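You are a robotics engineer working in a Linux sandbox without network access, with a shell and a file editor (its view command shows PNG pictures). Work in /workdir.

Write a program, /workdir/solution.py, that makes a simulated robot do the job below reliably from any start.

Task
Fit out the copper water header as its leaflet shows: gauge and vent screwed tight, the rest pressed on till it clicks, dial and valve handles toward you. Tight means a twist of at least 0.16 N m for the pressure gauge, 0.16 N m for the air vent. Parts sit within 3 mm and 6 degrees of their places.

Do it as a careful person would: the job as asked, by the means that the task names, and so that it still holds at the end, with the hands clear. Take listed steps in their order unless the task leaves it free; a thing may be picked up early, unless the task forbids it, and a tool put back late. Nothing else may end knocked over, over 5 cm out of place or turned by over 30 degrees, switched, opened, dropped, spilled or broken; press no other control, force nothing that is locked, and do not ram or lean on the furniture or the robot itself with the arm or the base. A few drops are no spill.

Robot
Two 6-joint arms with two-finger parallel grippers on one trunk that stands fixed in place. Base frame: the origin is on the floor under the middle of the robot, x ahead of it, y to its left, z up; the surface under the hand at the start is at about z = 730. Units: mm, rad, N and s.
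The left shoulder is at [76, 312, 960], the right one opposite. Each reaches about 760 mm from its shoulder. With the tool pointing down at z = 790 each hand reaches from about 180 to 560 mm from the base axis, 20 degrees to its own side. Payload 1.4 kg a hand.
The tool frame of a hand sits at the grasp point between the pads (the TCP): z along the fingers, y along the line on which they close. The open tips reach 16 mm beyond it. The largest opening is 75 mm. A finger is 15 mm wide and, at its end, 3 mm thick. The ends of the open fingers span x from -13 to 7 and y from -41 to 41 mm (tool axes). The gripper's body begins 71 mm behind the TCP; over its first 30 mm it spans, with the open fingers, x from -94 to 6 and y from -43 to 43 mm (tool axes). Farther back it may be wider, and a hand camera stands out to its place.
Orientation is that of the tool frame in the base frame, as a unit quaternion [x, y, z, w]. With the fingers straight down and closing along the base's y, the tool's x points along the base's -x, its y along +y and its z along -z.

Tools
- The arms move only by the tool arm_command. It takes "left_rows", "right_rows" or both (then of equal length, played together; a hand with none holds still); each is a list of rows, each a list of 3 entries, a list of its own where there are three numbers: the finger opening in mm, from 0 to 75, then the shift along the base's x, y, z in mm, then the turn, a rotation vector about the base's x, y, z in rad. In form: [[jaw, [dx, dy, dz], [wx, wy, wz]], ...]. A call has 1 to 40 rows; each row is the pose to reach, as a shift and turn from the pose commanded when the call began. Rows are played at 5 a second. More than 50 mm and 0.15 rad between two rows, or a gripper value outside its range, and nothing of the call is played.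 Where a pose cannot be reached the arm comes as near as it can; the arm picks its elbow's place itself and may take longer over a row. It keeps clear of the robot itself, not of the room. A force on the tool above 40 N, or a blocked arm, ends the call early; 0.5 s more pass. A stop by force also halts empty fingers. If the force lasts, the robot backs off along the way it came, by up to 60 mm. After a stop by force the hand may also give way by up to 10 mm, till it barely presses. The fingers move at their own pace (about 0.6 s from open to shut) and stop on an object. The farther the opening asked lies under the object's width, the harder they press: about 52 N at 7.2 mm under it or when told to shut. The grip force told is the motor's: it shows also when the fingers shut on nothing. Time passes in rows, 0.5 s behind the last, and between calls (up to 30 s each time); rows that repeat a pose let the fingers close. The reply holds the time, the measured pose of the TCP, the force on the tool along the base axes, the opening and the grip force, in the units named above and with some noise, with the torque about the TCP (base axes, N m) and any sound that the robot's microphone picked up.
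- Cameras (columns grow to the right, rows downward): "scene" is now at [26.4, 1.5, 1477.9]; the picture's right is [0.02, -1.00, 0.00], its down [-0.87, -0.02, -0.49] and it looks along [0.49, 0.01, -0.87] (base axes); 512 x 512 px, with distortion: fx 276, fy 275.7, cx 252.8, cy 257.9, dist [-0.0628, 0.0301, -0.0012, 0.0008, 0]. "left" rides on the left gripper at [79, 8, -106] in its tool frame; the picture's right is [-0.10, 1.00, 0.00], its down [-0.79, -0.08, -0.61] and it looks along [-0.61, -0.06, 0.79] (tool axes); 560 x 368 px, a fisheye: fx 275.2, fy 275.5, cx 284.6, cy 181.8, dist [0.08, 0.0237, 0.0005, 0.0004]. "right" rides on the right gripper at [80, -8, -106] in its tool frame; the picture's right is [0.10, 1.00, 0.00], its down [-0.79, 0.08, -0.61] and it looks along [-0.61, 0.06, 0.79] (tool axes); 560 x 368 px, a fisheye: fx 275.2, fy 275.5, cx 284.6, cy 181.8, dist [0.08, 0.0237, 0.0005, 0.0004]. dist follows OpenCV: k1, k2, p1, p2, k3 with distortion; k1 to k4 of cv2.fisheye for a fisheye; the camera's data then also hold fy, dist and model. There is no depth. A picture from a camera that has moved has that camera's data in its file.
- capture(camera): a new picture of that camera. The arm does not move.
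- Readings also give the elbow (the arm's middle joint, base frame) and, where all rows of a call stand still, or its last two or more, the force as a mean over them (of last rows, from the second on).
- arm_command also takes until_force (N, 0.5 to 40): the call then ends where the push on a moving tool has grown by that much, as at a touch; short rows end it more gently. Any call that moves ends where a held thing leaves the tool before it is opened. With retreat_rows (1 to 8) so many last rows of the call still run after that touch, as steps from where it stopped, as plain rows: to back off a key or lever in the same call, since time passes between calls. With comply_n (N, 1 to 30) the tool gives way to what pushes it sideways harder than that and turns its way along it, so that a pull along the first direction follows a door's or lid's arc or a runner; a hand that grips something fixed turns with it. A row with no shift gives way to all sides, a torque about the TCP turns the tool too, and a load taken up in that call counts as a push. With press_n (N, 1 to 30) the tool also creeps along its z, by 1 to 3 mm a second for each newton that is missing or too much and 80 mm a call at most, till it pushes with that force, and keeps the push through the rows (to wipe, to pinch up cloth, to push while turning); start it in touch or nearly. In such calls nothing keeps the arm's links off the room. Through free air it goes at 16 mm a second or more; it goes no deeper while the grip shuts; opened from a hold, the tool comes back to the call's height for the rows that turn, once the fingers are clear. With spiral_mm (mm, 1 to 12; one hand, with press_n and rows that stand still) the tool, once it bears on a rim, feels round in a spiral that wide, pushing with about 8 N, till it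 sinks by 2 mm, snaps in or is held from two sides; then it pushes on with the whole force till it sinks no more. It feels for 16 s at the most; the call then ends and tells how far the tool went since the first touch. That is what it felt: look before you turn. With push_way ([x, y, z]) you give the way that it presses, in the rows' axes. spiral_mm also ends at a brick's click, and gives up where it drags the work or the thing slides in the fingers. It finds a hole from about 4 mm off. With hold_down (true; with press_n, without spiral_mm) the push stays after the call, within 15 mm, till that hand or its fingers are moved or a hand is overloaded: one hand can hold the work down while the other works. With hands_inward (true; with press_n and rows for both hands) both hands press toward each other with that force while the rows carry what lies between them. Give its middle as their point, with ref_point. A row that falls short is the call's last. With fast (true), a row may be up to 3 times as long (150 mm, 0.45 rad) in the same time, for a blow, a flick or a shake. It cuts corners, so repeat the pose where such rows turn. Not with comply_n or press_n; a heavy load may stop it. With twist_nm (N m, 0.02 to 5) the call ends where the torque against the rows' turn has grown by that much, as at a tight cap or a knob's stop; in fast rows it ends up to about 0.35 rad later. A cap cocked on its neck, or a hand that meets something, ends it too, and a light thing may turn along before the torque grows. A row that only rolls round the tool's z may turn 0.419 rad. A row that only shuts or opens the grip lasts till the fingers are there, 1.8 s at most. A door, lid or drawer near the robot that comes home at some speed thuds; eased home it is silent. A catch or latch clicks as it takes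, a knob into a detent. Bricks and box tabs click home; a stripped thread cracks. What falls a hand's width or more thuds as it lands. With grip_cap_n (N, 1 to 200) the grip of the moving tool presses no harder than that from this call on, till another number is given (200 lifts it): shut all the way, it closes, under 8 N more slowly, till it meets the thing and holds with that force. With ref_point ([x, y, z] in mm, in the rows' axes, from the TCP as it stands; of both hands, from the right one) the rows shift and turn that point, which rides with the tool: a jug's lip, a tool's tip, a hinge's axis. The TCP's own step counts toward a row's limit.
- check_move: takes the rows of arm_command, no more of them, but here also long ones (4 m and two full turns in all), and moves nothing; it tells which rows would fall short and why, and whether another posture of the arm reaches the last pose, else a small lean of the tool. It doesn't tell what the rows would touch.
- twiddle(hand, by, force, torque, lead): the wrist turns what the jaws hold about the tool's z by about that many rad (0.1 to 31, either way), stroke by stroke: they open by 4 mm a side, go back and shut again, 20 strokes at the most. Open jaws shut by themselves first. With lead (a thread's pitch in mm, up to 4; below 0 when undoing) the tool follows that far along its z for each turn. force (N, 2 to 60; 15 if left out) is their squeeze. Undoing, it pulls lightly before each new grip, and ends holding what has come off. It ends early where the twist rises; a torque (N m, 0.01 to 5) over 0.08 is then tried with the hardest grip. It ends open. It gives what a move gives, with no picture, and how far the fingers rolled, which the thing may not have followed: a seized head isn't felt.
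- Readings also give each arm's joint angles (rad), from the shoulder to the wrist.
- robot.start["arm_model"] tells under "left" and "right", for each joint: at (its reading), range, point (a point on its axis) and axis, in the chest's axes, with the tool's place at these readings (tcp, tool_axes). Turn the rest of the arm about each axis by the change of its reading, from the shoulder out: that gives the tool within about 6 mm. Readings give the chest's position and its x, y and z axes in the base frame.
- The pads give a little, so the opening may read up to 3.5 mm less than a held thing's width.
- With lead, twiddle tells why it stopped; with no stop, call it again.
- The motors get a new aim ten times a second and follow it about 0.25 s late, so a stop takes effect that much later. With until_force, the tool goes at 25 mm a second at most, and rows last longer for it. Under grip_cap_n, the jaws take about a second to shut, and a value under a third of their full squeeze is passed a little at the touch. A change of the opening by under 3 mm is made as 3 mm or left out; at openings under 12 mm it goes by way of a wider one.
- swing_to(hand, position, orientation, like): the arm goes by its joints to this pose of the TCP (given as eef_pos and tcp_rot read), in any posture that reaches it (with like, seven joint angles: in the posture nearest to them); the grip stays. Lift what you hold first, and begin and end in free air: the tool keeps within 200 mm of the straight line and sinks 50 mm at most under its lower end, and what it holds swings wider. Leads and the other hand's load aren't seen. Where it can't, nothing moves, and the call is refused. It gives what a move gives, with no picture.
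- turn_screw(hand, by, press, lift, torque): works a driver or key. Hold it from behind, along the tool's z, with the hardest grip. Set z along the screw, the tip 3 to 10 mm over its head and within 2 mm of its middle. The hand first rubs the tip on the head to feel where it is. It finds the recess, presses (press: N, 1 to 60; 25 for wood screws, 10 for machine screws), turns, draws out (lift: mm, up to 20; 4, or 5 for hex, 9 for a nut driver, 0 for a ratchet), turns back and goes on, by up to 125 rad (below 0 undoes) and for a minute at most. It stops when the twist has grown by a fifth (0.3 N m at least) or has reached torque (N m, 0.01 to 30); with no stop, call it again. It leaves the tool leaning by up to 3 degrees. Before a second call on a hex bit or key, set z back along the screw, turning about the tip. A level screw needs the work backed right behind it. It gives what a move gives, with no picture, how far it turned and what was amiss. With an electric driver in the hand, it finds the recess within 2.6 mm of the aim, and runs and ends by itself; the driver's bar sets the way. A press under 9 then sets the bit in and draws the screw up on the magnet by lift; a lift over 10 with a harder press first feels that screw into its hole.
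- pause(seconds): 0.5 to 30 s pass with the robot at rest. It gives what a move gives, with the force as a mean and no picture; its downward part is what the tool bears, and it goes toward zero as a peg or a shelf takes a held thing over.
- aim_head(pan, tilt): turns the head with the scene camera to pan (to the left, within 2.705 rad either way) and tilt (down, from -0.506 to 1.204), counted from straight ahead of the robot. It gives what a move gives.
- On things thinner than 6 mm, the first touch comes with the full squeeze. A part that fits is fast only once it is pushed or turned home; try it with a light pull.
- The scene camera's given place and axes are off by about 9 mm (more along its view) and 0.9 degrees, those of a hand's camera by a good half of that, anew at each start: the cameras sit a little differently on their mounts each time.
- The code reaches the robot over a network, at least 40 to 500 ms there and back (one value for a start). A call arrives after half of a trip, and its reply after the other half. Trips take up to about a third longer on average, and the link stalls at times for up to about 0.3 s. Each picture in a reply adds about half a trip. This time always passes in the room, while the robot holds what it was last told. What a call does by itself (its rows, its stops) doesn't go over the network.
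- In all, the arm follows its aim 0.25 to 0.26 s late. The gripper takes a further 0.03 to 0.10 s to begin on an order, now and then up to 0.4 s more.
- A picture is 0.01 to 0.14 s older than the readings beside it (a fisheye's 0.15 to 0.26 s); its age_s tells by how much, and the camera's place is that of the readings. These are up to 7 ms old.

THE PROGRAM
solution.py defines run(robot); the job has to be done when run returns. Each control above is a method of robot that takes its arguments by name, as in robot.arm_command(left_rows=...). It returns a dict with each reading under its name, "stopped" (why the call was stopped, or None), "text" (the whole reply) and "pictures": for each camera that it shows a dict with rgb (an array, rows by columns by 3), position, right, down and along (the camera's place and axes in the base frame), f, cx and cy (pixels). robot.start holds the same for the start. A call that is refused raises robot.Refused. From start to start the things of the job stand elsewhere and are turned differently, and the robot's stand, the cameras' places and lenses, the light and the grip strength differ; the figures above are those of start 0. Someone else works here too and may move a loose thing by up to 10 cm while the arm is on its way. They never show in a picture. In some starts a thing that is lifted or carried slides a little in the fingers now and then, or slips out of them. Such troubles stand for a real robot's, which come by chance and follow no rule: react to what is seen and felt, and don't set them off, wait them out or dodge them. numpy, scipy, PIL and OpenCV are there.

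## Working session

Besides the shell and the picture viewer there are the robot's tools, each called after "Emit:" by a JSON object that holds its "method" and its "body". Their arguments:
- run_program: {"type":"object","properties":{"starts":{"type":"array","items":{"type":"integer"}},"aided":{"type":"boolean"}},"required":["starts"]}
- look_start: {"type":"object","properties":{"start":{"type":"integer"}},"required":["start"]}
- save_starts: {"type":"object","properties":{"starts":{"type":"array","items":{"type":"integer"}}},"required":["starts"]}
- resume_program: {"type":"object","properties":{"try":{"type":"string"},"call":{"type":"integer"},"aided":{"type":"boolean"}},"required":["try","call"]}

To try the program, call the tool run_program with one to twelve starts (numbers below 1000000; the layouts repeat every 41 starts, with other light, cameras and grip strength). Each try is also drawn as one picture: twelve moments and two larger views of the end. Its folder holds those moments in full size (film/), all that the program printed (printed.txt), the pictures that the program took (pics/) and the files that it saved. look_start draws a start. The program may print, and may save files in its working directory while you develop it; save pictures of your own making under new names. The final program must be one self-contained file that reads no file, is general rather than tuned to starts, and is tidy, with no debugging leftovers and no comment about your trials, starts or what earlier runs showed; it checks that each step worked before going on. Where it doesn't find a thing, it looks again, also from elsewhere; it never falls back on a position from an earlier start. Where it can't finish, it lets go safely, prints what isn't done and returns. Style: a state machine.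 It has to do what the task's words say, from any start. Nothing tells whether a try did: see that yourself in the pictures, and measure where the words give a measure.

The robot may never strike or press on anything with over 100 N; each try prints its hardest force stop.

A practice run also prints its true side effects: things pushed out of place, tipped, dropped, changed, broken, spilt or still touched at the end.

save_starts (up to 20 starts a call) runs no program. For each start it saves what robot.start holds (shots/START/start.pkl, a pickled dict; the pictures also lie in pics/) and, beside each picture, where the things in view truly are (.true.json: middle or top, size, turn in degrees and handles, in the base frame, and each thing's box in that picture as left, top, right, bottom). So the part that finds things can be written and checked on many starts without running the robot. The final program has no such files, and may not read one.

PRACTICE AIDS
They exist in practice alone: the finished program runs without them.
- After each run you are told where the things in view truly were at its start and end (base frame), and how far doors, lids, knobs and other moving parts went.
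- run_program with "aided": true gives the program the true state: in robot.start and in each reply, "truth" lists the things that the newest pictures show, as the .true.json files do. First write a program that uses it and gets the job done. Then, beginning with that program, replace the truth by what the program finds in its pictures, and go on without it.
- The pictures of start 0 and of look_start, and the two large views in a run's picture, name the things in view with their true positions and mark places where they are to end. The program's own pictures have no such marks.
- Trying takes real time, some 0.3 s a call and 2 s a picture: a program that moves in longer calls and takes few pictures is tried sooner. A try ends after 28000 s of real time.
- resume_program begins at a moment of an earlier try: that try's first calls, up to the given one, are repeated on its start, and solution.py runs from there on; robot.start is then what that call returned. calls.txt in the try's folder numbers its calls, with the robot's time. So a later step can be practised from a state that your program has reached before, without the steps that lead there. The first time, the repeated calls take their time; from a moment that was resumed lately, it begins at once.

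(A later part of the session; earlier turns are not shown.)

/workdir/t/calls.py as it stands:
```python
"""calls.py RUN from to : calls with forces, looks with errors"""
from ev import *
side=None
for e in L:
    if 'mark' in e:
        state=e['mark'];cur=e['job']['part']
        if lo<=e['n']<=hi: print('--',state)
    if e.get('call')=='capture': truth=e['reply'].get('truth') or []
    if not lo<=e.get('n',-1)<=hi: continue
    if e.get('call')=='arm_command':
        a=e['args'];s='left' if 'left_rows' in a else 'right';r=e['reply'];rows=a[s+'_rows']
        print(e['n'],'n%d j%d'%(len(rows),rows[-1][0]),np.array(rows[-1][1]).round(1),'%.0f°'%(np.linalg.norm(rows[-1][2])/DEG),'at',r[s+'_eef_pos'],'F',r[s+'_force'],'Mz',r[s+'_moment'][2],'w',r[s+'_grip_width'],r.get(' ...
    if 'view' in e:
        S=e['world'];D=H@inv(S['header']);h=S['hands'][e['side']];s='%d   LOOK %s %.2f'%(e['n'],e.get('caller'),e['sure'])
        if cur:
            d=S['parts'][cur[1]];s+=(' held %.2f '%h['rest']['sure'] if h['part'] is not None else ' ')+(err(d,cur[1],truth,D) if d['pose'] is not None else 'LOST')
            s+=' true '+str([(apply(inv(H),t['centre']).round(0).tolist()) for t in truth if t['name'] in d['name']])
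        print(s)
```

View /workdir/v/a.png

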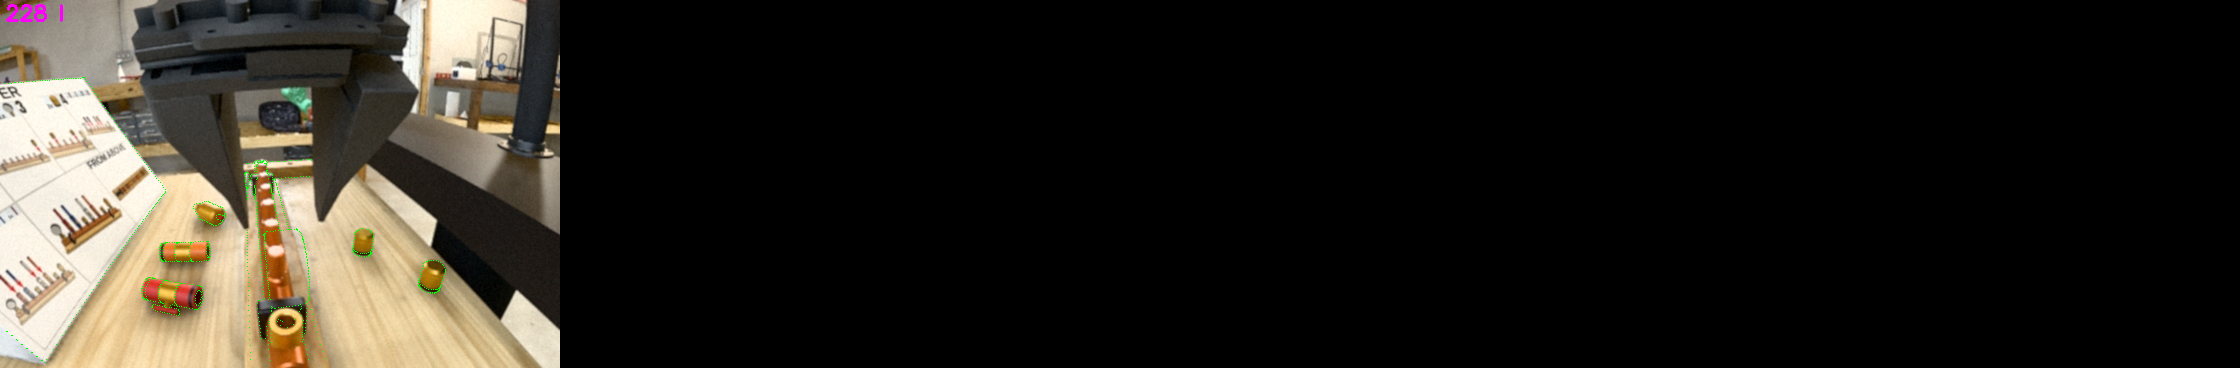

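```bash
cd /workdir && ./py t/calls.py 035_start23 177 226 | cut -c1-170;  ./py lv.py 035_start23 4 1 177-225 c=130,40,430,368
```

```text
177   LOOK pick 0.77 held 0.63 [ 0.64 -0.36 -1.03] tilt 1.7/0.0 yaw 0.4 foot 28 true [[-106.0, 180.0, 66.0]]
-- CARRY
178 n19 j0 [107.6  16.1  57. ] 89° at [355.3, 165.9, 880.4] F [-2.5, 0.0, -0.7] Mz 0.01 w 21.3  
179   LOOK carry 0.58 held 0.47 [1.66 1.36 6.06] tilt 0.3/3.0 yaw -0.4 foot 80 true [[-3.0, 187.0, 119.0]]
-- SET_ON
180 n4 j0 [  1.2   1.4 -18.6] 0° at [355.5, 166.6, 863.8] F [1.3, -1.0, 9.1] Mz -0.02 w 21.3  
181 n2 j0 [ 0.4  0.3 -1.9] 0° at [355.9, 167.5, 863.4] F [-2.4, 0.3, 9.8] Mz -0.03 w 21.3  
182 n2 j0 [-0.1 -0.7 -1.5] 0° at [355.0, 165.7, 863.1] F [0.6, -0.5, 15.5] Mz -0.08 w 21.3  
183 n2 j0 [ 0.6  0.9 -1.1] 0° at [355.2, 166.5, 862.7] F [-1.4, 1.0, 17.3] Mz -0.02 w 21.3  
184 n2 j0 [ 0.3  0.1 -0.7] 0° at [355.4, 166.9, 862.4] F [-1.6, 1.3, 20.6] Mz 0.0 w 21.3  
185   LOOK bring 0.44 held 0.22 [1.57 1.34 5.57] tilt 0.2/3.0 yaw -0.2 foot 65 true [[-2.0, 188.0, 103.0]]
186 n2 j0 [ 0.5  0.7 -0.1] 0° at [355.9, 167.4, 862.5] F [-2.1, 0.7, 17.5] Mz 0.04 w 21.3  
187   LOOK bring 0.60 held 0.23 [1.57 1.79 5.7 ] tilt 0.1/3.0 yaw -0.2 foot 65 true [[-2.0, 188.0, 103.0]]
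188 n2 j0 [ 0.4  0.2 -0. ] 0° at [356.3, 168.2, 862.5] F [-3.6, 0.3, 18.4] Mz 0.02 w 21.3  
189   LOOK bring 0.57 held 0.20 [0.47 1.12 5.64] tilt 0.5/4.0 yaw -0.7 foot 64 true [[-1.0, 189.0, 103.0]]
190 n2 j0 [ 0.4 -0.4  0. ] 1° at [355.6, 167.0, 862.5] F [-0.7, 0.6, 19.4] Mz 0.04 w 21.3  
191   LOOK bring 0.60 held 0.24 [0.56 1.22 5.51] tilt 0.5/4.0 yaw -0.9 foot 64 true [[-1.0, 189.0, 103.0]]
192 n2 j0 [ 0.6 -0.   0.1] 1° at [355.9, 166.6, 862.5] F [-3.5, 2.4, 18.4] Mz 0.02 w 21.3  
193   LOOK bring 0.60 held 0.28 [0.54 1.02 5.55] tilt 0.7/3.0 yaw -1.4 foot 64 true [[-1.0, 189.0, 103.0]]
194 n2 j0 [0.3 0.2 0.1] 1° at [356.1, 167.8, 862.5] F [-2.5, 1.4, 18.7] Mz 0.0 w 21.3  
195   LOOK bring 0.61 held 0.34 [0.75 2.07 5.17] tilt 0.9/4.0 yaw -0.9 foot 64 true [[-1.0, 189.0, 103.0]]
196 n2 j0 [-0.  0. -4.] 0° at [355.2, 168.1, 860.8] F [-2.8, 1.7, 26.9] Mz -0.05 w 21.3  
197 n2 j0 [ 0.5 -0.4 -3. ] 0° at [354.2, 168.8, 858.2] F [-3.0, 0.9, 28.3] Mz 0.01 w 21.3  
198 n2 j0 [ 1.2 -1.1 -3. ] 0° at [353.5, 168.5, 856.3] F [-5.4, 2.7, 32.6] Mz -0.07 w 21.3  
199 n25 j0 [ 0.  0. -0.] 0° at [353.7, 168.5, 856.2] F [-2.0, 2.3, 34.6] Mz 0.0 w 21.3  
200   LOOK set_on 0.58 held 0.26 [0.55 2.39 4.51] tilt 0.3/4.0 yaw -0.0 foot 64 true [[0.0, 189.0, 103.0]]
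201 n3 j0 [-7.6  1.5  9.6] 2° at [356.6, 166.6, 862.4] F [-0.5, 1.5, 18.0] Mz 0.03 w 21.3  
202 n3 j0 [0.  0.1 8.2] 0° at [354.9, 167.8, 864.2] F [-2.0, 1.5, -1.1] Mz 0.01 w 21.3  
203   LOOK set_on 0.54 held 0.29 [0.95 2.42 5.63] tilt 0.7/4.0 yaw -0.6 foot 64 true [[-3.0, 190.0, 103.0]]
204 n2 j0 [ 1.8 -3.8 -2. ] 1° at [354.6, 167.1, 863.7] F [-3.6, 2.2, 4.2] Mz -0.01 w 21.3  
205 n2 j0 [ 2.1 -3.  -1.7] 1° at [354.4, 166.4, 863.2] F [-1.9, 3.4, 11.3] Mz -0.04 w 21.3  
206   LOOK bring 0.58 held 0.35 [1.2  1.45 5.15] tilt 0.7/3.0 yaw -0.7 foot 65 true [[-3.0, 190.0, 103.0]]
207 n2 j0 [ 1.7 -2.1 -1.5] 1° at [354.6, 166.5, 862.8] F [-3.4, 2.3, 15.6] Mz 0.03 w 21.3  
208   LOOK bring 0.58 held 0.60 [ 1.3   3.97 -1.03] tilt 15.0/3.0 yaw -0.1 foot 65 true [[-3.0, 190.0, 103.0]]
209 n8 j0 [1.8 6.5 5.2] 14° at [359.8, 168.2, 864.1] F [-0.5, 0.6, 0.4] Mz 0.04 w 21.3  
210 n2 j0 [-3.3  2.1  4.2] 1° at [357.7, 169.2, 867.6] F [-0.5, -0.1, -1.7] Mz 0.03 w 21.3  
211 n2 j0 [-1.3  1.2  0.7] 1° at [356.7, 169.1, 868.5] F [-0.7, 0.6, -1.2] Mz -0.02 w 21.3  
212 n2 j0 [-0.4  1.2 -0.2] 0° at [356.4, 170.5, 868.2] F [-1.4, -0.8, -1.1] Mz 0.01 w 21.3  
213   LOOK bring 0.62 held 0.32 [ 0.65  4.36 -1.79] tilt 1.4/18.0 yaw -0.8 foot 64 true [[-3.0, 183.0, 108.0]]
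214 n2 j0 [1.8 0.8 0.5] 1° at [357.6, 171.5, 869.0] F [-4.3, -0.3, -1.0] Mz 0.01 w 21.3  
215 n2 j0 [ 0.2 -0.3 -0.4] 0° at [357.4, 170.8, 868.9] F [-1.6, 0.4, -1.4] Mz -0.02 w 21.3  
216 n2 j0 [ 0.3  0.3 -0.4] 0° at [357.8, 171.2, 868.1] F [-0.6, 0.6, 0.1] Mz 0.03 w 21.3  
217 n2 j0 [-0.3 -0.1  0.4] 0° at [357.8, 170.6, 867.9] F [0.2, 0.2, -0.3] Mz -0.05 w 21.3  
218 n2 j0 [-0.5  0.4  0.6] 0° at [358.1, 171.3, 869.4] F [-3.3, 0.9, -0.8] Mz -0.01 w 21.3  
219   LOOK bring 0.63 held 0.17 [ 0.08  4.75 -1.96] tilt 0.3/18.0 yaw -0.1 foot 66 true [[0.0, 184.0, 109.0]]
220 n2 j0 [-0.  0. -4.] 0° at [358.6, 171.1, 865.8] F [-1.5, 0.1, -0.1] Mz -0.01 w 21.3  
221 n2 j0 [-0.7  0.1 -3. ] 0° at [357.7, 171.0, 863.0] F [-0.4, -0.7, 0.5] Mz 0.03 w 21.3  
222 n2 j0 [-0.2  0.1 -3. ] 0° at [357.6, 171.1, 861.7] F [0.4, -1.0, 0.8] Mz 0.01 w 21.3  
223 n25 j0 [-0.  0.  0.] 0° at [357.9, 170.3, 859.5] F [1.8, -1.9, 0.1] Mz 0.0 w 21.3  
224   LOOK set_on 0.63 held 0.22 [ 0.27  3.07 -1.11] tilt 0.1/18.0 yaw -0.0 foot 56 true [[-1.0, 183.0, 99.0]]
225 n2 j0 [ 1.2 -1.7 -0.4] 0° at [357.5, 168.9, 859.4] F [-1.4, 1.4, -1.3] Mz -0.03 w 21.3  
226 n2 j35 [0. 0. 0.] 0° at [358.0, 169.7, 858.5] F [-2.6, -1.0, 0.1] Mz 0.01 w 35.3  
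```

```bash
cd /workdir; tail -5 train3.txt; ps aux | grep train.py | head -2; wc -l src/*; cat build.py
```

```text
75791 2184
498 0.02 0.5583
993 0.03 0.5557
   109 src/a_geom.py
   200 src/b_shapes.py
    66 src/c_things.py
    48 src/d_camera.py
    49 src/e_classifier.py
   204 src/f_fitting.py
   271 src/g_kinematics.py
   234 src/h_grasps.py
   166 src/i_hands.py
   354 src/j_workplace.py
   401 src/k_job.py
   504 src/z_weights.py
  2606 total
"""build.py final | build.py dev FILE [RUN CALL]"""
import glob,sys
src='\n\n'.join(open(f).read() for f in sorted(glob.glob('/workdir/src/*.py')))
if sys.argv[1]=='dev':
    src+=open('/workdir/rec.py').read()+'\nRESUME=%r\n'%((sys.argv[3],int(sys.argv[4])) if len(sys.argv)>3 else None,)+open(sys.argv[2]).read()
open('/workdir/solution.py','w').write(src);compile(src,'s','exec');print(len(src.splitlines()),'lines')
```

```bash
cd /workdir; cat src/a_geom.py src/b_shapes.py src/c_things.py
```

```text
import base64
import zlib
from enum import Enum
from functools import lru_cache

import cv2
import numpy as np
from scipy.linalg import block_diag
from scipy.spatial import ConvexHull
from scipy.spatial.transform import Rotation

# --------------------------------------------------------------------------
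# Poses are 4 x 4 matrices; lengths are in mm and angles in rad.
# --------------------------------------------------------------------------

EX, EY, EZ = np.eye(3)
DEG = np.pi / 180


def unit(v):
    return v / (np.linalg.norm(v, axis=-1, keepdims=True) + 1e-12)


def wrap(angle):
    return (angle + np.pi) % (2 * np.pi) - np.pi


def angle_between(a, b):
    return np.arccos(np.clip((unit(a) * unit(b)).sum(-1), -1, 1))


def turn(rotvec):
    rotvec = np.asarray(rotvec, float)
    return Rotation.from_rotvec(rotvec.reshape(-1, 3)).as_matrix().reshape(rotvec.shape + (3,))


def rotvec_of(R):
    return Rotation.from_matrix(R[..., :3, :3].reshape(-1, 3, 3)).as_rotvec().reshape(R.shape[:-2] + (3,))


def pose(p=(0, 0, 0), R=np.eye(3)):
    p, R = np.asarray(p, float), np.asarray(R, float)
    T = np.zeros(np.broadcast_shapes(p.shape[:-1], R.shape[:-2]) + (4, 4))
    T[..., :3, :3], T[..., :3, 3], T[..., 3, 3] = R, p, 1
    return T


def spin(axis, angle):
    angle, K = np.asarray(angle, float)[..., None, None], np.cross(np.eye(3), axis)
    return pose(R=np.eye(3) + np.sin(angle) * K + (1 - np.cos(angle)) * (K @ K))


def inv(T):
    Rt = np.swapaxes(T[..., :3, :3], -1, -2)
    return pose(-(Rt @ T[..., :3, 3:])[..., 0], Rt)


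def apply(T, points):
    """Points (n, 3) moved by one pose, or by each of many poses."""
    points = np.asarray(points, float)
    if points.ndim == 1:
        return T[..., :3, :3] @ points + T[..., :3, 3]
    return points @ np.swapaxes(T[..., :3, :3], -1, -2) + T[..., None, :3, 3]


def nudge(shift, rotvec, centre):
    """The motion that turns about centre and then shifts."""
    R = turn(rotvec)
    return pose(np.asarray(shift) + centre - R @ centre, R)


def spread_of(shift, turn_, axes=np.eye(3)):
    """The covariance of a [shift, turn] with these standard deviations along the axes."""
    return block_diag(*(axes[:3, :3] @ np.diag(np.broadcast_to(a, 3) ** 2) @ axes[:3, :3].T for a in (shift, turn_)))


def difference(T, origin, centre):
    """The [shift, turn] that nudge needs to bring origin to T."""
    motion = T @ inv(origin)
    return np.concatenate([apply(motion, centre) - centre, rotvec_of(motion)], -1)


def line(start, goal, step, swing):
    """Poses from start (left out) straight to goal, at most step and swing apart."""
    move = difference(goal, start, start[:3, 3])
    count = 1 + int(max(np.linalg.norm(move[:3]) / step, np.linalg.norm(move[3:]) / swing))
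    moves = np.outer(np.arange(1, count + 1) / count, move)
    return nudge(moves[:, :3], moves[:, 3:], start[:3, 3]) @ start


def raised(T, height):
    return pose([0, 0, height]) @ T


def frame_along(z, x_hint=EX):
    """A rotation whose z axis is z and whose x axis is near x_hint."""
    z = unit(np.asarray(z, float))
    y = np.cross(z, x_hint)
    y = unit(y if np.linalg.norm(y) > 1e-6 else np.cross(z, EY))
    return np.stack([np.cross(y, z), y, z], 1)


def heading(v):
    return np.arctan2(v[..., 1], v[..., 0])


def grid(*axes):
    """Every combination of the given values, as one flat array for each axis."""
    return [a.ravel() for a in np.meshgrid(*axes, indexing="ij")]
# --------------------------------------------------------------------------
# Shapes: every thing is a union of cones and convex blocks, each of one material.
# --------------------------------------------------------------------------

OTHER, WOOD, PAPER, ROBOT, COPPER, BRASS, BLACK, RED, BLUE, WHITE, BORE = range(11)
ORANGE, DIAL, MATERIALS = COPPER, WHITE, 11  # Look-alikes count as one material.


class Cone:
    """A cut cone from z0 to z1 of its frame; its ends may show a disc of another material."""

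    def __init__(self, z0, z1, r0, r1, material, frame=np.eye(4), ends=(None, None)):
        self.frame = frame @ pose([0, 0, z0])
        self.back = inv(self.frame)
        self.h, self.r0, self.r1, self.material, self.ends = z1 - z0, r0, r1, material, ends
        self.centre = apply(self.frame, [0, 0, self.h / 2])
        self.radius = np.hypot(self.h / 2, max(r0, r1))

    def cast(self, eye, rays):
        e, d = apply(self.back, eye), rays @ self.frame[:3, :3]
        k = (self.r1 - self.r0) / self.h
        re = self.r0 + k * e[2]
        a = d[:, 0] ** 2 + d[:, 1] ** 2 - (k * d[:, 2]) ** 2
        b = e[0] * d[:, 0] + e[1] * d[:, 1] - re * k * d[:, 2]
        disc = b * b - a * (e[0] ** 2 + e[1] ** 2 - re * re)
        t = (-b - np.sqrt(np.maximum(disc, 0))) / np.where(np.abs(a) < 1e-9, 1e-9, a)
        z = e[2] + t * d[:, 2]
        depth = np.where((disc > 0) & (t > 0) & (z >= 0) & (z <= self.h), t, np.inf)
        material = np.full(len(rays), self.material)
        if not 0 <= e[2] <= self.h:
            z, r, end = (0, self.r0, self.ends[0]) if e[2] < 0 else (self.h, self.r1, self.ends[1])
            t = (z - e[2]) / np.where(np.abs(d[:, 2]) < 1e-9, 1e-9, d[:, 2])
            rho = np.hypot(e[0] + t * d[:, 0], e[1] + t * d[:, 1])
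            hit = (t > 0) & (rho <= r)
            depth[hit] = t[hit]
            if end:
                material[hit & (rho < end[0])] = end[1]
        return depth, material

    def outline(self, eye, step):
        """Points on the rims and flanks as seen from eye, with their tangents."""
        e, points, tangents = apply(self.back, eye), [], []
        rims = [(0, self.r0), (self.h, self.r1)]
        rims += [(z, end[0]) for z, end in zip((0, self.h), self.ends) if end]
        for z, r in rims:
            a = np.linspace(0, 2 * np.pi, max(8, int(2 * np.pi * r / step)), endpoint=False)
            points.append(np.stack([r * np.cos(a), r * np.sin(a), 0 * a + z], 1))
            tangents.append(np.stack([-np.sin(a), np.cos(a), 0 * a], 1))
        k = (self.r1 - self.r0) / self.h
        c = (self.r0 + k * e[2]) / (np.hypot(e[0], e[1]) + 1e-9)
        if abs(c) < 1:
            n = max(1, int(self.h / step))
            z = (np.arange(n) + 0.5) * self.h / n
            for a in heading(e) + np.arccos(c) * np.array([1, -1]):
                r = self.r0 + k * z
                points.append(np.stack([r * np.cos(a), r * np.sin(a), z], 1))
                tangents.append(np.tile(unit(np.array([k * np.cos(a), k * np.sin(a), 1])), (n, 1)))
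        return apply(self.frame, np.vstack(points)), np.vstack(tangents) @ self.frame[:3, :3].T

    def distance(self, points):
        p = points @ self.back[:3, :3].T.astype(points.dtype) + self.back[:3, 3].astype(points.dtype)
        a = np.hypot(p[..., 0], p[..., 1]) - max(self.r0, self.r1)
        b = np.abs(p[..., 2] - self.h / 2) - self.h / 2
        return np.hypot(np.maximum(a, 0), np.maximum(b, 0)) + np.minimum(np.maximum(a, b), 0)

    def surface(self, step):
        """Points all over the surface, with their normals and materials."""
        points, normals, materials = [], [], []
        n = max(1, round(self.h / step))
        rings = [(z, self.r0 + (self.r1 - self.r0) * z / self.h, 0, None) for z in (np.arange(n) + 0.5) * self.h / n]
        for z, r, side, end in ((0, self.r0, -1, self.ends[0]), (self.h, self.r1, 1, self.ends[1])):
            rings += [(z, rho, side, end) for rho in np.arange(r - step / 3, 0, -step)]
        for z, r, side, end in rings:
            a = np.linspace(0, 2 * np.pi, max(3, round(2 * np.pi * r / step)), endpoint=False) + z
            out = np.stack([np.cos(a), np.sin(a), 0 * a], 1)
            points.append(out * r + z * EZ)
            normals.append(0 * out + side * EZ if side else out)
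            materials += [end[1] if end and r < end[0] else self.material] * len(a)
        return apply(self.frame, np.vstack(points)), np.vstack(normals) @ self.frame[:3, :3].T, np.array(materials)


class Block:
    """The convex hull of some corners."""

    def __init__(self, corners, material):
        self.corners, self.material = np.asarray(corners, float), material
        hull = ConvexHull(self.corners)
        self.faces = self.corners[hull.simplices], hull.equations[:, :3]
        self.planes = np.unique(hull.equations.round(6), axis=0)
        self.edges = [[self.corners[v] for v in face if v in hull.simplices[j]]
                      for i, face in enumerate(hull.simplices) for j in hull.neighbors[i]
                      if j > i and hull.equations[i, :3] @ hull.equations[j, :3] < 0.9999]
        self.centre = (self.corners.min(0) + self.corners.max(0)) / 2
        self.radius = np.linalg.norm(self.corners - self.centre, axis=1).max()

    def cast(self, eye, rays):
        slope = rays @ self.planes[:, :3].T
        t = -(self.planes[:, :3] @ eye + self.planes[:, 3]) / np.where(np.abs(slope) < 1e-9, 1e-9, slope)
        near = np.where(slope <= -1e-9, t, -np.inf).max(1)
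        far = np.where(slope > -1e-9, t, np.inf).min(1)
        return np.where((near < far) & (near > 0), near, np.inf), np.full(len(rays), self.material)

    def outline(self, eye, step):
        points, tangents = [], []
        for a, b in self.edges:
            n = max(1, int(np.linalg.norm(b - a) / step))
            points.append(a + (b - a) * ((np.arange(n) + 0.5) / n)[:, None])
            tangents.append(np.tile(unit(b - a), (n, 1)))
        return np.vstack(points), np.vstack(tangents)

    def distance(self, points):
        planes = self.planes.astype(points.dtype)
        return (points @ planes[:, :3].T + planes[:, 3]).max(-1)

    def surface(self, step):
        points, normals, rng = [], [], np.random.default_rng(0)
        for (a, b, c), normal in zip(*self.faces):
            n = max(1, round(np.linalg.norm(np.cross(b - a, c - a)) / 2 / step ** 2))
            points.append(rng.dirichlet([1, 1, 1], n) @ np.array([a, b, c]))
            normals.append(np.tile(normal, (n, 1)))
        points = np.vstack(points)
        return points, np.vstack(normals), np.full(len(points), self.material)


def box(x, y, z, material):
    return Block(np.stack(grid(x, y, z), 1), material)


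def rounded_box(x, y, z, r, material):
    """A box whose edges are cut back by r."""
    inner = [(lo + r, hi - r) for lo, hi in (x, y, z)]
    return Block(np.vstack([np.stack(grid(*inner[:i], side, *inner[i + 1:]), 1)
                            for i, side in enumerate((x, y, z))]), material)


def hexagon(z0, z1, flats, material):
    a, z = grid(np.arange(6) * 60 * DEG, (z0, z1))
    r = flats / np.sqrt(3)
    return Block(np.stack([r * np.cos(a), r * np.sin(a), z], 1), material)


class Shape:
    """A rigid union of cones and blocks."""

    def __init__(self, solids):
        self.solids = solids
        self.centres = np.array([s.centre for s in solids])
        self.radii = np.array([s.radius for s in solids])
        self.centre = (self.centres.min(0) + self.centres.max(0)) / 2
        self.radius = (np.linalg.norm(self.centres - self.centre, axis=1) + self.radii).max()
        self._surfaces = {}

    def distance(self, points):
        return np.min([s.distance(points) for s in self.solids], 0)

    def surface(self, step):
        """Points on the outside, about step apart, with their normals and materials."""
        if step not in self._surfaces:
            p, n, m = (np.concatenate(a) for a in zip(*(s.surface(step) for s in self.solids)))
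            outside = self.distance(p + 1.5 * n) > 0
            self._surfaces[step] = p[outside], n[outside], m[outside]
        return self._surfaces[step]

    def outline(self, eye, step):
        return tuple(np.vstack(a) for a in zip(*(s.outline(eye, step) for s in self.solids)))


class Thing:
    """A shape at a pose, with the covariance of that pose about the shape's centre."""

    def __init__(self, shape, T, spread=None):
        self.shape, self.pose, self.spread = shape, T, spread

    @property
    def centre(self):
        return apply(self.pose, self.shape.centre)


def cast(scene, eye, rays):
    """Depth, material and index of the first of the scene's things that each ray meets."""
    depth = np.full(len(rays), np.inf)
    material, index = np.full(len(rays), -1), np.full(len(rays), -1)

    def pointing_at(centre, radius, e, d):
        reach = (centre - e) @ (centre - e) - radius ** 2
        return np.flatnonzero(d @ (centre - e) > np.sqrt(reach)) if reach > 0 else np.arange(len(d))

    for i, thing in enumerate(scene):
        some = pointing_at(thing.centre, thing.shape.radius, eye, rays)
        if not len(some):
            continue
        e, d = apply(inv(thing.pose), eye), rays[some] @ thing.pose[:3, :3]
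        for solid in thing.shape.solids:
            few = pointing_at(solid.centre, solid.radius, e, d)
            if len(few):
                t, m = solid.cast(e, d[few])
                nearer = t < depth[some[few]]
                at = some[few[nearer]]
                depth[at], material[at], index[at] = t[nearer], m[nearer], i
    return depth, material, index
# --------------------------------------------------------------------------
# The kit.  A part's frame sits at its lower end, z along it, x toward its handle or dial.
# The header's frame sits on the bench under its middle, y toward the gauge's end.
# --------------------------------------------------------------------------

BENCH_Z = 730.0
STUB_TOP, SOCKET_TOP = 81.0, 65.0


def collet(material):
    return [Cone(0, 1, 12.9, 12.9, material, ends=((8.2, BORE), None)), Cone(1, 5.5, 13, 13, BLACK)]


def threaded_foot():
    return [Cone(0, 11, 5.6, 5.6, BRASS), hexagon(11, 23, 18, BRASS)]


def valve_shape(colour):
    return Shape(collet(colour) + [
        Cone(5.5, 22, 12.9, 12.9, colour), Cone(22, 42, 12.6, 12.6, BRASS),
        Cone(42, 64, 12.9, 12.9, colour, ends=(None, (8.2, BORE))),
        Cone(12, 18.5, 3, 3, BRASS, pose([0, 0, 32], frame_along(EX, EZ))),
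        rounded_box((18, 23), (-4, 4), (16, 48), 1.3, colour)])


def pipe_shape(colour):
    return Shape([Cone(0, 90, 7.7, 7.7, colour, ends=((5.7, BORE), (5.7, BORE)))])


def cap_shape():
    return Shape(collet(BRASS) + [Cone(5.5, 26.8, 12.9, 12.9, BRASS), Cone(26.8, 30, 12.9, 10, BRASS)])


def vent_shape():
    return Shape(threaded_foot() + [Cone(23, 26, 13, 15.8, BRASS), Cone(26, 60, 15.8, 15.8, BRASS),
                                    Cone(60, 63, 15.8, 13, BRASS), Cone(63, 72, 4.6, 4.6, RED)])


def gauge_shape():
    case = pose([0, 0, 51], frame_along(EX, EZ))
    return Shape(threaded_foot() + [
        Cone(23, 29, 5, 5, BRASS), Cone(-11, -9.5, 22.3, 23.8, BLACK, case), Cone(-9.5, 9.5, 23.8, 23.8, BLACK, case),
        Cone(9.5, 11, 23.8, 22.5, BLACK, case, (None, (21.9, DIAL)))])


def header_shape():
    solids = [Cone(-213, 213, 14.1, 14.1, COPPER, pose([0, 0, 33.1], frame_along(EY)))]
    for y in range(-125, 126, 50):
        at = pose([0, y, 0])
        solids += [Cone(38, 53, 10.4, 10.4, COPPER, at), Cone(53, 55, 10.4, 8.4, COPPER, at),
                   Cone(55, STUB_TOP - 1, 7.7, 7.7, COPPER, at), Cone(STUB_TOP - 1, STUB_TOP, 7.7, 6.7, COPPER, at)]
    for side in (1, -1):
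        solids += [Cone(38, SOCKET_TOP, 11.9, 11.9, BRASS, pose([0, 190 * side, 0]), (None, (6.5, BORE))),
                   rounded_box((-20, 20), (158 * side - 7.2, 158 * side + 7.2), (12, 49.7), 1.5, BLACK)]
    return Shape(solids)


HEADER = header_shape()
TIMBER = Shape([box((-30, 30), (-225, 225), (0, 14), WOOD), box((-125, 84), (265, 305), (0, 28), WOOD),
                box((-125, 84), (-305, -265), (0, 28), WOOD)])
LEAFLET = Shape([Block([[x + d, y, z] for x, z in ((0, 3), (143, 263)) for y in (-210, 210) for d in (0, 1)], PAPER)])
OTHER_KIT = Shape([box((-118, -92), (392, 418), (0, 15), OTHER), box((-48, -22), (392, 418), (0, 15), OTHER),
                   box((50, 100), (386, 409), (0, 31), OTHER), box((-165, 140), (460, 820), (0, 62), OTHER),
                   Block([[x, y, z] for x, z in ((195, 0), (338, 265), (390, 0)) for y in (370, 795)], OTHER)])
BENCH_LOW, BENCH_HIGH = np.array([-222.0, -350.0]), np.array([480.0, 868.0])
PLATE = Shape([box((-100, 156), (-436, 436), (790, 860), ROBOT)])
```

```bash
cd /workdir; cat src/d_camera.py src/e_classifier.py src/f_fitting.py
```

```text
# --------------------------------------------------------------------------
# Cameras
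# --------------------------------------------------------------------------

class Lens:
    """Maps between pixels and directions in the camera's frame (x right, y down, z ahead)."""

    def __init__(self, picture):
        self.focal = np.array([picture["f"], picture["fy"]], np.float32)
        self.middle = np.array([picture["cx"], picture["cy"]], np.float32)
        self.dist, self.fisheye = [float(k) for k in picture["dist"]], picture["model"] == "fisheye"
        self.size = np.array(picture["rgb"].shape[1::-1])

    def _bend(self, x, y):
        k, r2 = self.dist, x * x + y * y
        if self.fisheye:
            gain = 1 + r2 * (k[0] + r2 * (k[1] + r2 * (k[2] + r2 * k[3])))
            return np.stack([x * gain, y * gain], -1)
        gain = 1 + r2 * (k[0] + r2 * (k[1] + r2 * k[4]))
        return np.stack([x * gain + 2 * k[2] * x * y + k[3] * (r2 + 2 * x * x),
                         y * gain + 2 * k[3] * x * y + k[2] * (r2 + 2 * y * y)], -1)

    def pixels(self, points):
        x, y, z = points[..., 0], points[..., 1], points[..., 2]
        if self.fisheye:
            r = np.hypot(x, y) + 1e-9
            scale = np.arctan2(r, z) / r
        else:
            scale = 1 / np.maximum(z, 0.3 * np.hypot(x, y) + 1e-6)
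        return self._bend(x * scale, y * scale) * self.focal + self.middle

    def rays(self, pixels):
        goal = (np.asarray(pixels, float) - self.middle) / self.focal
        p = goal.copy()
        for _ in range(8):
            p += 0.85 * (goal - self._bend(p[..., 0], p[..., 1]))
        if self.fisheye:
            a = np.linalg.norm(p, axis=-1, keepdims=True) + 1e-9
            return np.concatenate([p * np.sin(a) / a, np.cos(a)], -1)
        return unit(np.concatenate([p, np.ones_like(p[..., :1])], -1))

    def inside(self, pixels, margin=0):
        return ((pixels >= margin) & (pixels <= self.size - 1 - margin)).all(-1)


def stated_pose(picture):
    axes = np.array([picture["right"], picture["down"], picture["along"]], float).T
    return pose(picture["position"], Rotation.from_matrix(axes).as_matrix())
# --------------------------------------------------------------------------
# A small U-Net tells each pixel's material.  Its weights stand at the end of this file.
# --------------------------------------------------------------------------

# Each layer's window (2 halves the picture), its inputs and its outputs.
LAYERS = [(3, 3, 12), (2, 12, 24), (3, 24, 24), (2, 24, 32), (3, 32, 32), (2, 32, 32), (3, 32, 32), (3, 32, 32),
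          (3, 32, 24), (3, 24, 12), (3, 12, 16), (1, 16, MATERIALS)]


@lru_cache(None)
def network():
    data, layers = zlib.decompress(base64.b85decode("".join(WEIGHTS.split()))), []
    for window, inputs, outputs in LAYERS:
        scale, bias = np.frombuffer(data, np.float32, 2 * outputs).reshape(2, outputs)
        steps = np.frombuffer(data, np.int8, window * window * inputs * outputs, 8 * outputs)
        layers.append((steps.reshape(window, window, inputs, outputs) * scale, bias))
        data = data[8 * outputs + len(steps):]
    return layers


def features(rgb):
    r, g, b = np.moveaxis(np.log(rgb.astype(np.float32) + 10), -1, 0)
    return np.stack([(r + g + b) / 2 - 7, 3 * (r - g) - 0.5, 2 * (g - b) - 0.5], -1)


def material_shares(rgb):
    """For each pixel, the share (0 to 255) that each material has in it."""
    layers = iter(network())

    def layer(x, floor=0.0):
        weights, bias = next(layers)
        n, (h, w) = len(weights), x.shape[:2]
        x, stride = np.pad(x, ((n // 3,), (n // 3,), (0,))), 2 if n == 2 else 1
        taps = (x[i:i + h:stride, j:j + w:stride] @ weights[i, j] for i in range(n) for j in range(n))
        return np.maximum(sum(taps) + bias, floor)

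    def doubled(x):
        return x.repeat(2, 0).repeat(2, 1)

    h, w = rgb.shape[:2]
    full = layer(features(np.pad(rgb, ((8, 8 + -h % 8), (8, 8 + -w % 8), (0, 0)), "edge")))
    half = layer(layer(full))
    quarter = layer(layer(half))
    x = layer(layer(layer(quarter)))
    for skipped in (quarter, half, full):
        x = layer(doubled(x) + skipped)
    x = layer(x, -np.inf)[8:8 + h, 8:8 + w]
    x = np.exp(x - x.max(-1, keepdims=True))
    return (255 * x / x.sum(-1, keepdims=True) + 0.5).astype(np.uint8)
# --------------------------------------------------------------------------
# Fitting shapes to pictures
# --------------------------------------------------------------------------

def lookup(maps, pixels, channels):
    """Bilinear values, from 0 to 1, of 8-bit maps (rows, columns, channels) at pixels."""
    h, w = maps.shape[:2]
    u, v = np.clip(pixels[..., 0], 0, w - 1.001), np.clip(pixels[..., 1], 0, h - 1.001)
    i, j = v.astype(int), u.astype(int)
    a, b = v - i, u - j
    return ((1 - a) * ((1 - b) * maps[i, j, channels] + b * maps[i, j + 1, channels])
            + a * ((1 - b) * maps[i + 1, j, channels] + b * maps[i + 1, j + 1, channels])) / 255


class View:
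    """A picture: each pixel's share of each material, and the pose of the camera that took it.

    Riders are things that move with the camera, posed in its frame; it turns about its pivot when refined."""

    ACROSS = np.array([-2.5, -1.5, -0.4, 0.4, 1.5, 2.5])

    def __init__(self, picture, T, spread=None, pivot=(0, 0, 0)):
        self.lens, self.shares = Lens(picture), material_shares(picture["rgb"])
        self.pose, self.spread, self.pivot, self.riders = T, spread, pivot, []
        self.expect(None)

    @property
    def eye(self):
        return self.pose[:3, 3]

    @property
    def centre(self):
        return apply(self.pose, self.pivot)

    def pixels(self, points):
        return self.lens.pixels((points - self.eye) @ self.pose[:3, :3])

    def rays(self, pixels):
        return self.lens.rays(pixels) @ self.pose[:3, :3].T

    def on_level(self, pixels, z):
        rays = self.rays(pixels)
        return self.eye + rays * ((z - self.eye[2]) / np.minimum(rays[..., 2:], -1e-3))

    def cast(self, scene, rays):
        return cast(list(scene) + [Thing(r.shape, self.pose @ r.pose) for r in self.riders], self.eye, rays)

    def expect(self, scene):
        """From now on, what this scene (or nothing) hides or explains gets no vote."""
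        self._votes, self._bar = {}, (255 - self.shares[..., ROBOT]) // 5 * 2
        self._depth = np.full(self._bar.shape, 1e4, np.float16)
        if scene is not None:
            depth, material = (a.repeat(2, 0).repeat(2, 1) for a in self.render(scene, 2)[1:3])
            (h, w), kit = self._bar.shape, np.where(material > ROBOT, material, ROBOT)[..., None]
            known = np.take_along_axis(self.shares, kit[:h, :w], 2)[..., 0] * (material[:h, :w] > ROBOT)
            self._bar, self._depth = np.maximum(self._bar, known), np.minimum(depth[:h, :w] + 8, self._depth)

    def votes(self, points, materials, blur):
        """How much the picture speaks for (+) or against (-) these materials at points in the camera's frame."""
        far = np.sqrt(np.einsum("...i,...i->...", points, points))
        blur = int(np.clip(np.rint(2 * np.log2(blur * self.lens.focal[0] / far.ravel()[::7].mean())), -2, 7))
        if blur not in self._votes:
            votes = cv2.GaussianBlur(self.shares.astype(np.int16) - self._bar[..., None], (0, 0), 2 ** (blur / 2))
            self._votes[blur] = (votes >> 1).astype(np.int8)
        pixels = self.lens.pixels(points)
        u, v = (np.clip(pixels[..., i] + 0.5, 0, self.lens.size[i] - 1).astype(int) for i in (0, 1))
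        seen = (np.abs(u - pixels[..., 0]) + np.abs(v - pixels[..., 1]) < 1.5) & (far < self._depth[v, u])
        return self._votes[blur][v, u, materials] * (seen / np.float32(127)), seen, far

    def match(self, shape, poses, step, blur):
        """For many poses of a shape, the votes summed over the area (mm2) that it would show."""
        points, normals, materials = shape.surface(step)
        sums = []
        for T in np.array_split(inv(self.pose) @ poses, len(poses) * len(points) // 60000 + 1):
            R = np.swapaxes(T[:, :3, :3], 1, 2).astype(np.float32)
            p, n = points.astype(np.float32) @ R + T[:, None, :3, 3].astype(np.float32), normals.astype(np.float32) @ R
            votes, _, far = self.votes(p, materials, blur)
            sums.append((votes * np.maximum(-np.einsum("ijk,ijk->ij", p, n), 0) / far).sum(1))
        return np.concatenate(sums) * step ** 2

    def render(self, scene, stride=1, window=None):
        """Pixels, and the depth, material and index of what the scene shows there."""
        low, high = window if window is not None else ((0, 0), self.lens.size)
        pixels = np.stack(np.meshgrid(np.arange(low[0], high[0], stride), np.arange(low[1], high[1], stride)), -1)
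        seen = self.cast(scene, self.rays(pixels.reshape(-1, 2)))
        return (pixels, *(a.reshape(pixels.shape[:2]) for a in seen))

    def agreement(self, scene, thing):
        """The share of a thing's visible pixels that show its material, and the area (mm2) that they cover."""
        px = self.pixels(apply(thing.pose, thing.shape.surface(6)[0]))
        low, high = np.maximum(px.min(0) - 4, 0).astype(int), np.minimum(px.max(0) + 5, self.lens.size).astype(int)
        if (high <= low).any():
            return 0.0, 0.0
        stride = 1 + int((high - low).max() / 100)
        pixels, depth, material, index = self.render(scene, stride, (low, high))
        own = index == scene.index(thing)
        shares = self.shares[pixels[own][:, 1], pixels[own][:, 0]] / 255
        free = 1 - shares[:, ROBOT]
        area = (free * (depth[own] * stride / self.lens.focal[0]) ** 2).sum()
        return shares[np.arange(len(shares)), material[own]].sum() / (free.sum() + 1e-6), area

    def contour(self, scene, things):
        """Where the things' materials should change: points, owners, pixels, normals and the materials across."""
        points, tangents, owners = [], [], []
        for i, thing in enumerate(things):
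            eye = apply(inv(thing.pose), self.eye)
            pixel = np.linalg.norm(thing.shape.centres - eye, axis=1).mean() / self.lens.focal[0]
            p, t = thing.shape.outline(eye, (2 + thing.shape.radius / 150) * pixel)
            points.append(apply(thing.pose, p))
            tangents.append(t @ thing.pose[:3, :3].T)
            owners.append(np.full(len(p), i))
        points, tangents, owners = map(np.concatenate, (points, tangents, owners))
        k = np.flatnonzero(self.lens.inside(self.pixels(points), 4))
        k = k[self.cast(scene, unit(points[k] - self.eye))[0] > np.linalg.norm(points[k] - self.eye, axis=1) - 1.5]
        pixels = self.pixels(points[k])
        normals = unit(self.pixels(points[k] + 0.2 * tangents[k]) - pixels)[:, ::-1] * [1, -1]
        across = pixels[:, None] + normals[:, None] * self.ACROSS[:, None]
        labels = self.cast(scene, self.rays(across.reshape(-1, 2)))[1].reshape(len(k), len(self.ACROSS))
        keep = labels[:, 2] != labels[:, 3]
        return points[k[keep]], owners[k[keep]], pixels[keep], normals[keep], labels[keep]

    def edges(self, pixels, normals, labels, reach):
        """How far along their normals the picture has the contour points' edges, and how surely."""
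        steps = np.arange(-reach - 2.5, reach + 3)
        line = pixels[:, None] + normals[:, None] * steps[:, None]
        own = np.where(labels[:, 2] >= 0, labels[:, 2], labels[:, 3])
        robot = lookup(self.shares, line, ROBOT) * (labels != ROBOT).all(1)[:, None]

        def share(label):
            material = np.where(label >= 0, label, own)[:, None]
            value = lookup(self.shares, line, material)
            return np.where(label[:, None] >= 0, value + robot * (material == BLACK), np.clip(1 - robot - value, 0, 1))

        profile = [share(labels[:, k]) for k in range(6)]
        shifts = np.arange(-reach, reach + 1)
        both = [sum(profile[k][:, k:k + len(shifts)] for k in half) / 3 for half in ((0, 1, 2), (3, 4, 5))]
        score = both[0] * both[1] * self.lens.inside(line[:, 2:2 + len(shifts)], 2)
        best = np.argmax(score * np.exp(-0.5 * (shifts / (1.2 * reach)) ** 2), 1)
        rows = np.arange(len(pixels))
        near = rows[:, None], best[:, None] + np.arange(1, 5)
        before, after = profile[2][near], profile[3][near]
        thick = (labels[:, 1] == labels[:, 2]) & (labels[:, 3] == labels[:, 4])
        ramp = before / (before + after + 1e-6)
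        offset = shifts[best] + np.where(thick, ramp.sum(1) - 2, ramp[:, 1:3].sum(1) - 1)
        return offset, np.clip(2 * score[rows, best] - 0.5, 0, 1) * np.where(thick, 1, 0.4)


def support(view, scene, thing):
    """The share of a thing's visible contour that lies on an edge of the picture, and that contour's length."""
    _, _, pixels, normals, labels = view.contour(scene, [thing])
    offset, sure = view.edges(pixels, normals, labels, 2)
    clear = (labels[:, 1] == labels[:, 2]) & (labels[:, 3] == labels[:, 4]) & (labels != ROBOT).all(1)
    clear &= lookup(view.shares, pixels, ROBOT) < 0.2
    return (np.minimum(2 * sure, 1) * (np.abs(offset) < 1.5))[clear].sum() / (clear.sum() + 1), clear.sum()


def refine(views, scene, free, reaches=(5, 3, 2, 2), expected=None):
    """Moves the free things and views till the contours lie on the pictures' edges; gives their new spreads.

    Each is drawn toward its expected pose (the present one, if left out) as its spread says."""
    expected = expected or [f.pose for f in free]
    prior = block_diag(*(np.linalg.inv(f.spread) for f in free))
    for reach in reaches:
        rows, offsets, weights = [], [], []
        for view in views:
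            things = [t for t in scene if t in free or (view in free and t.spread is not None)]
            points, owners, pixels, normals, labels = view.contour(scene, things)
            offset, sure = view.edges(pixels, normals, labels, reach)
            slope = np.stack([((view.pixels(points + 0.1 * e) - pixels) * normals).sum(1) / 0.1 for e in np.eye(3)], 1)
            J = np.zeros((len(points), len(free), 6))
            for i, f in enumerate(free):
                if f is view or f in things:
                    sign = -1 if f is view else (owners == things.index(f))[:, None]
                    J[:, i] = sign * np.hstack([slope, np.cross(points - f.centre, slope)])
            rows.append(J.reshape(len(points), len(prior)))
            offsets.append(offset)
            weights.append(sure)
        J, r, w = map(np.concatenate, (rows, offsets, weights))
        off = np.concatenate([difference(f.pose, T, apply(T @ inv(f.pose), f.centre)) for f, T in zip(free, expected)])
        step = np.zeros(len(prior))
        for scale in (reach, reach / 2, max(reach / 4, 0.7), max(reach / 6, 0.5)):
            weighted = J.T * (0.5 * w / (1 + ((r - J @ step) / scale) ** 2) ** 2)
            information = weighted @ J + prior
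            step = np.linalg.solve(information, weighted @ r - prior @ off)
        for f, move in zip(free, step.reshape(-1, 6)):
            f.pose = nudge(move[:3], move[3:], f.centre) @ f.pose
    spread = np.linalg.inv(information)
    return [spread[i:i + 6, i:i + 6] for i in range(0, len(prior), 6)]


def search(score, T, centre, spread, count=160, rounds=5, pull=0.0):
    """Cross-entropy search round the pose T: the pose with the best score(poses, round), and that score."""
    rng, root = np.random.default_rng(0), np.linalg.cholesky(spread)
    best = mean = np.zeros(6)
    shape = np.eye(6)
    for k in range(rounds):
        tries = np.vstack([best, mean, mean + rng.normal(size=(count, 6)) @ shape.T])
        moves = tries @ root.T
        poses = nudge(moves[:, :3], moves[:, 3:], centre) @ T
        values = score(poses, k) - pull * (tries ** 2).sum(1)
        elite = tries[np.argsort(-values)[:max(8, count // 10)]]
        best, mean = elite[0], elite.mean(0)
        shape = np.linalg.cholesky(0.7 * np.cov(elite.T) + 0.3 * shape @ shape.T)
    return poses[values.argmax()], values.max()
```

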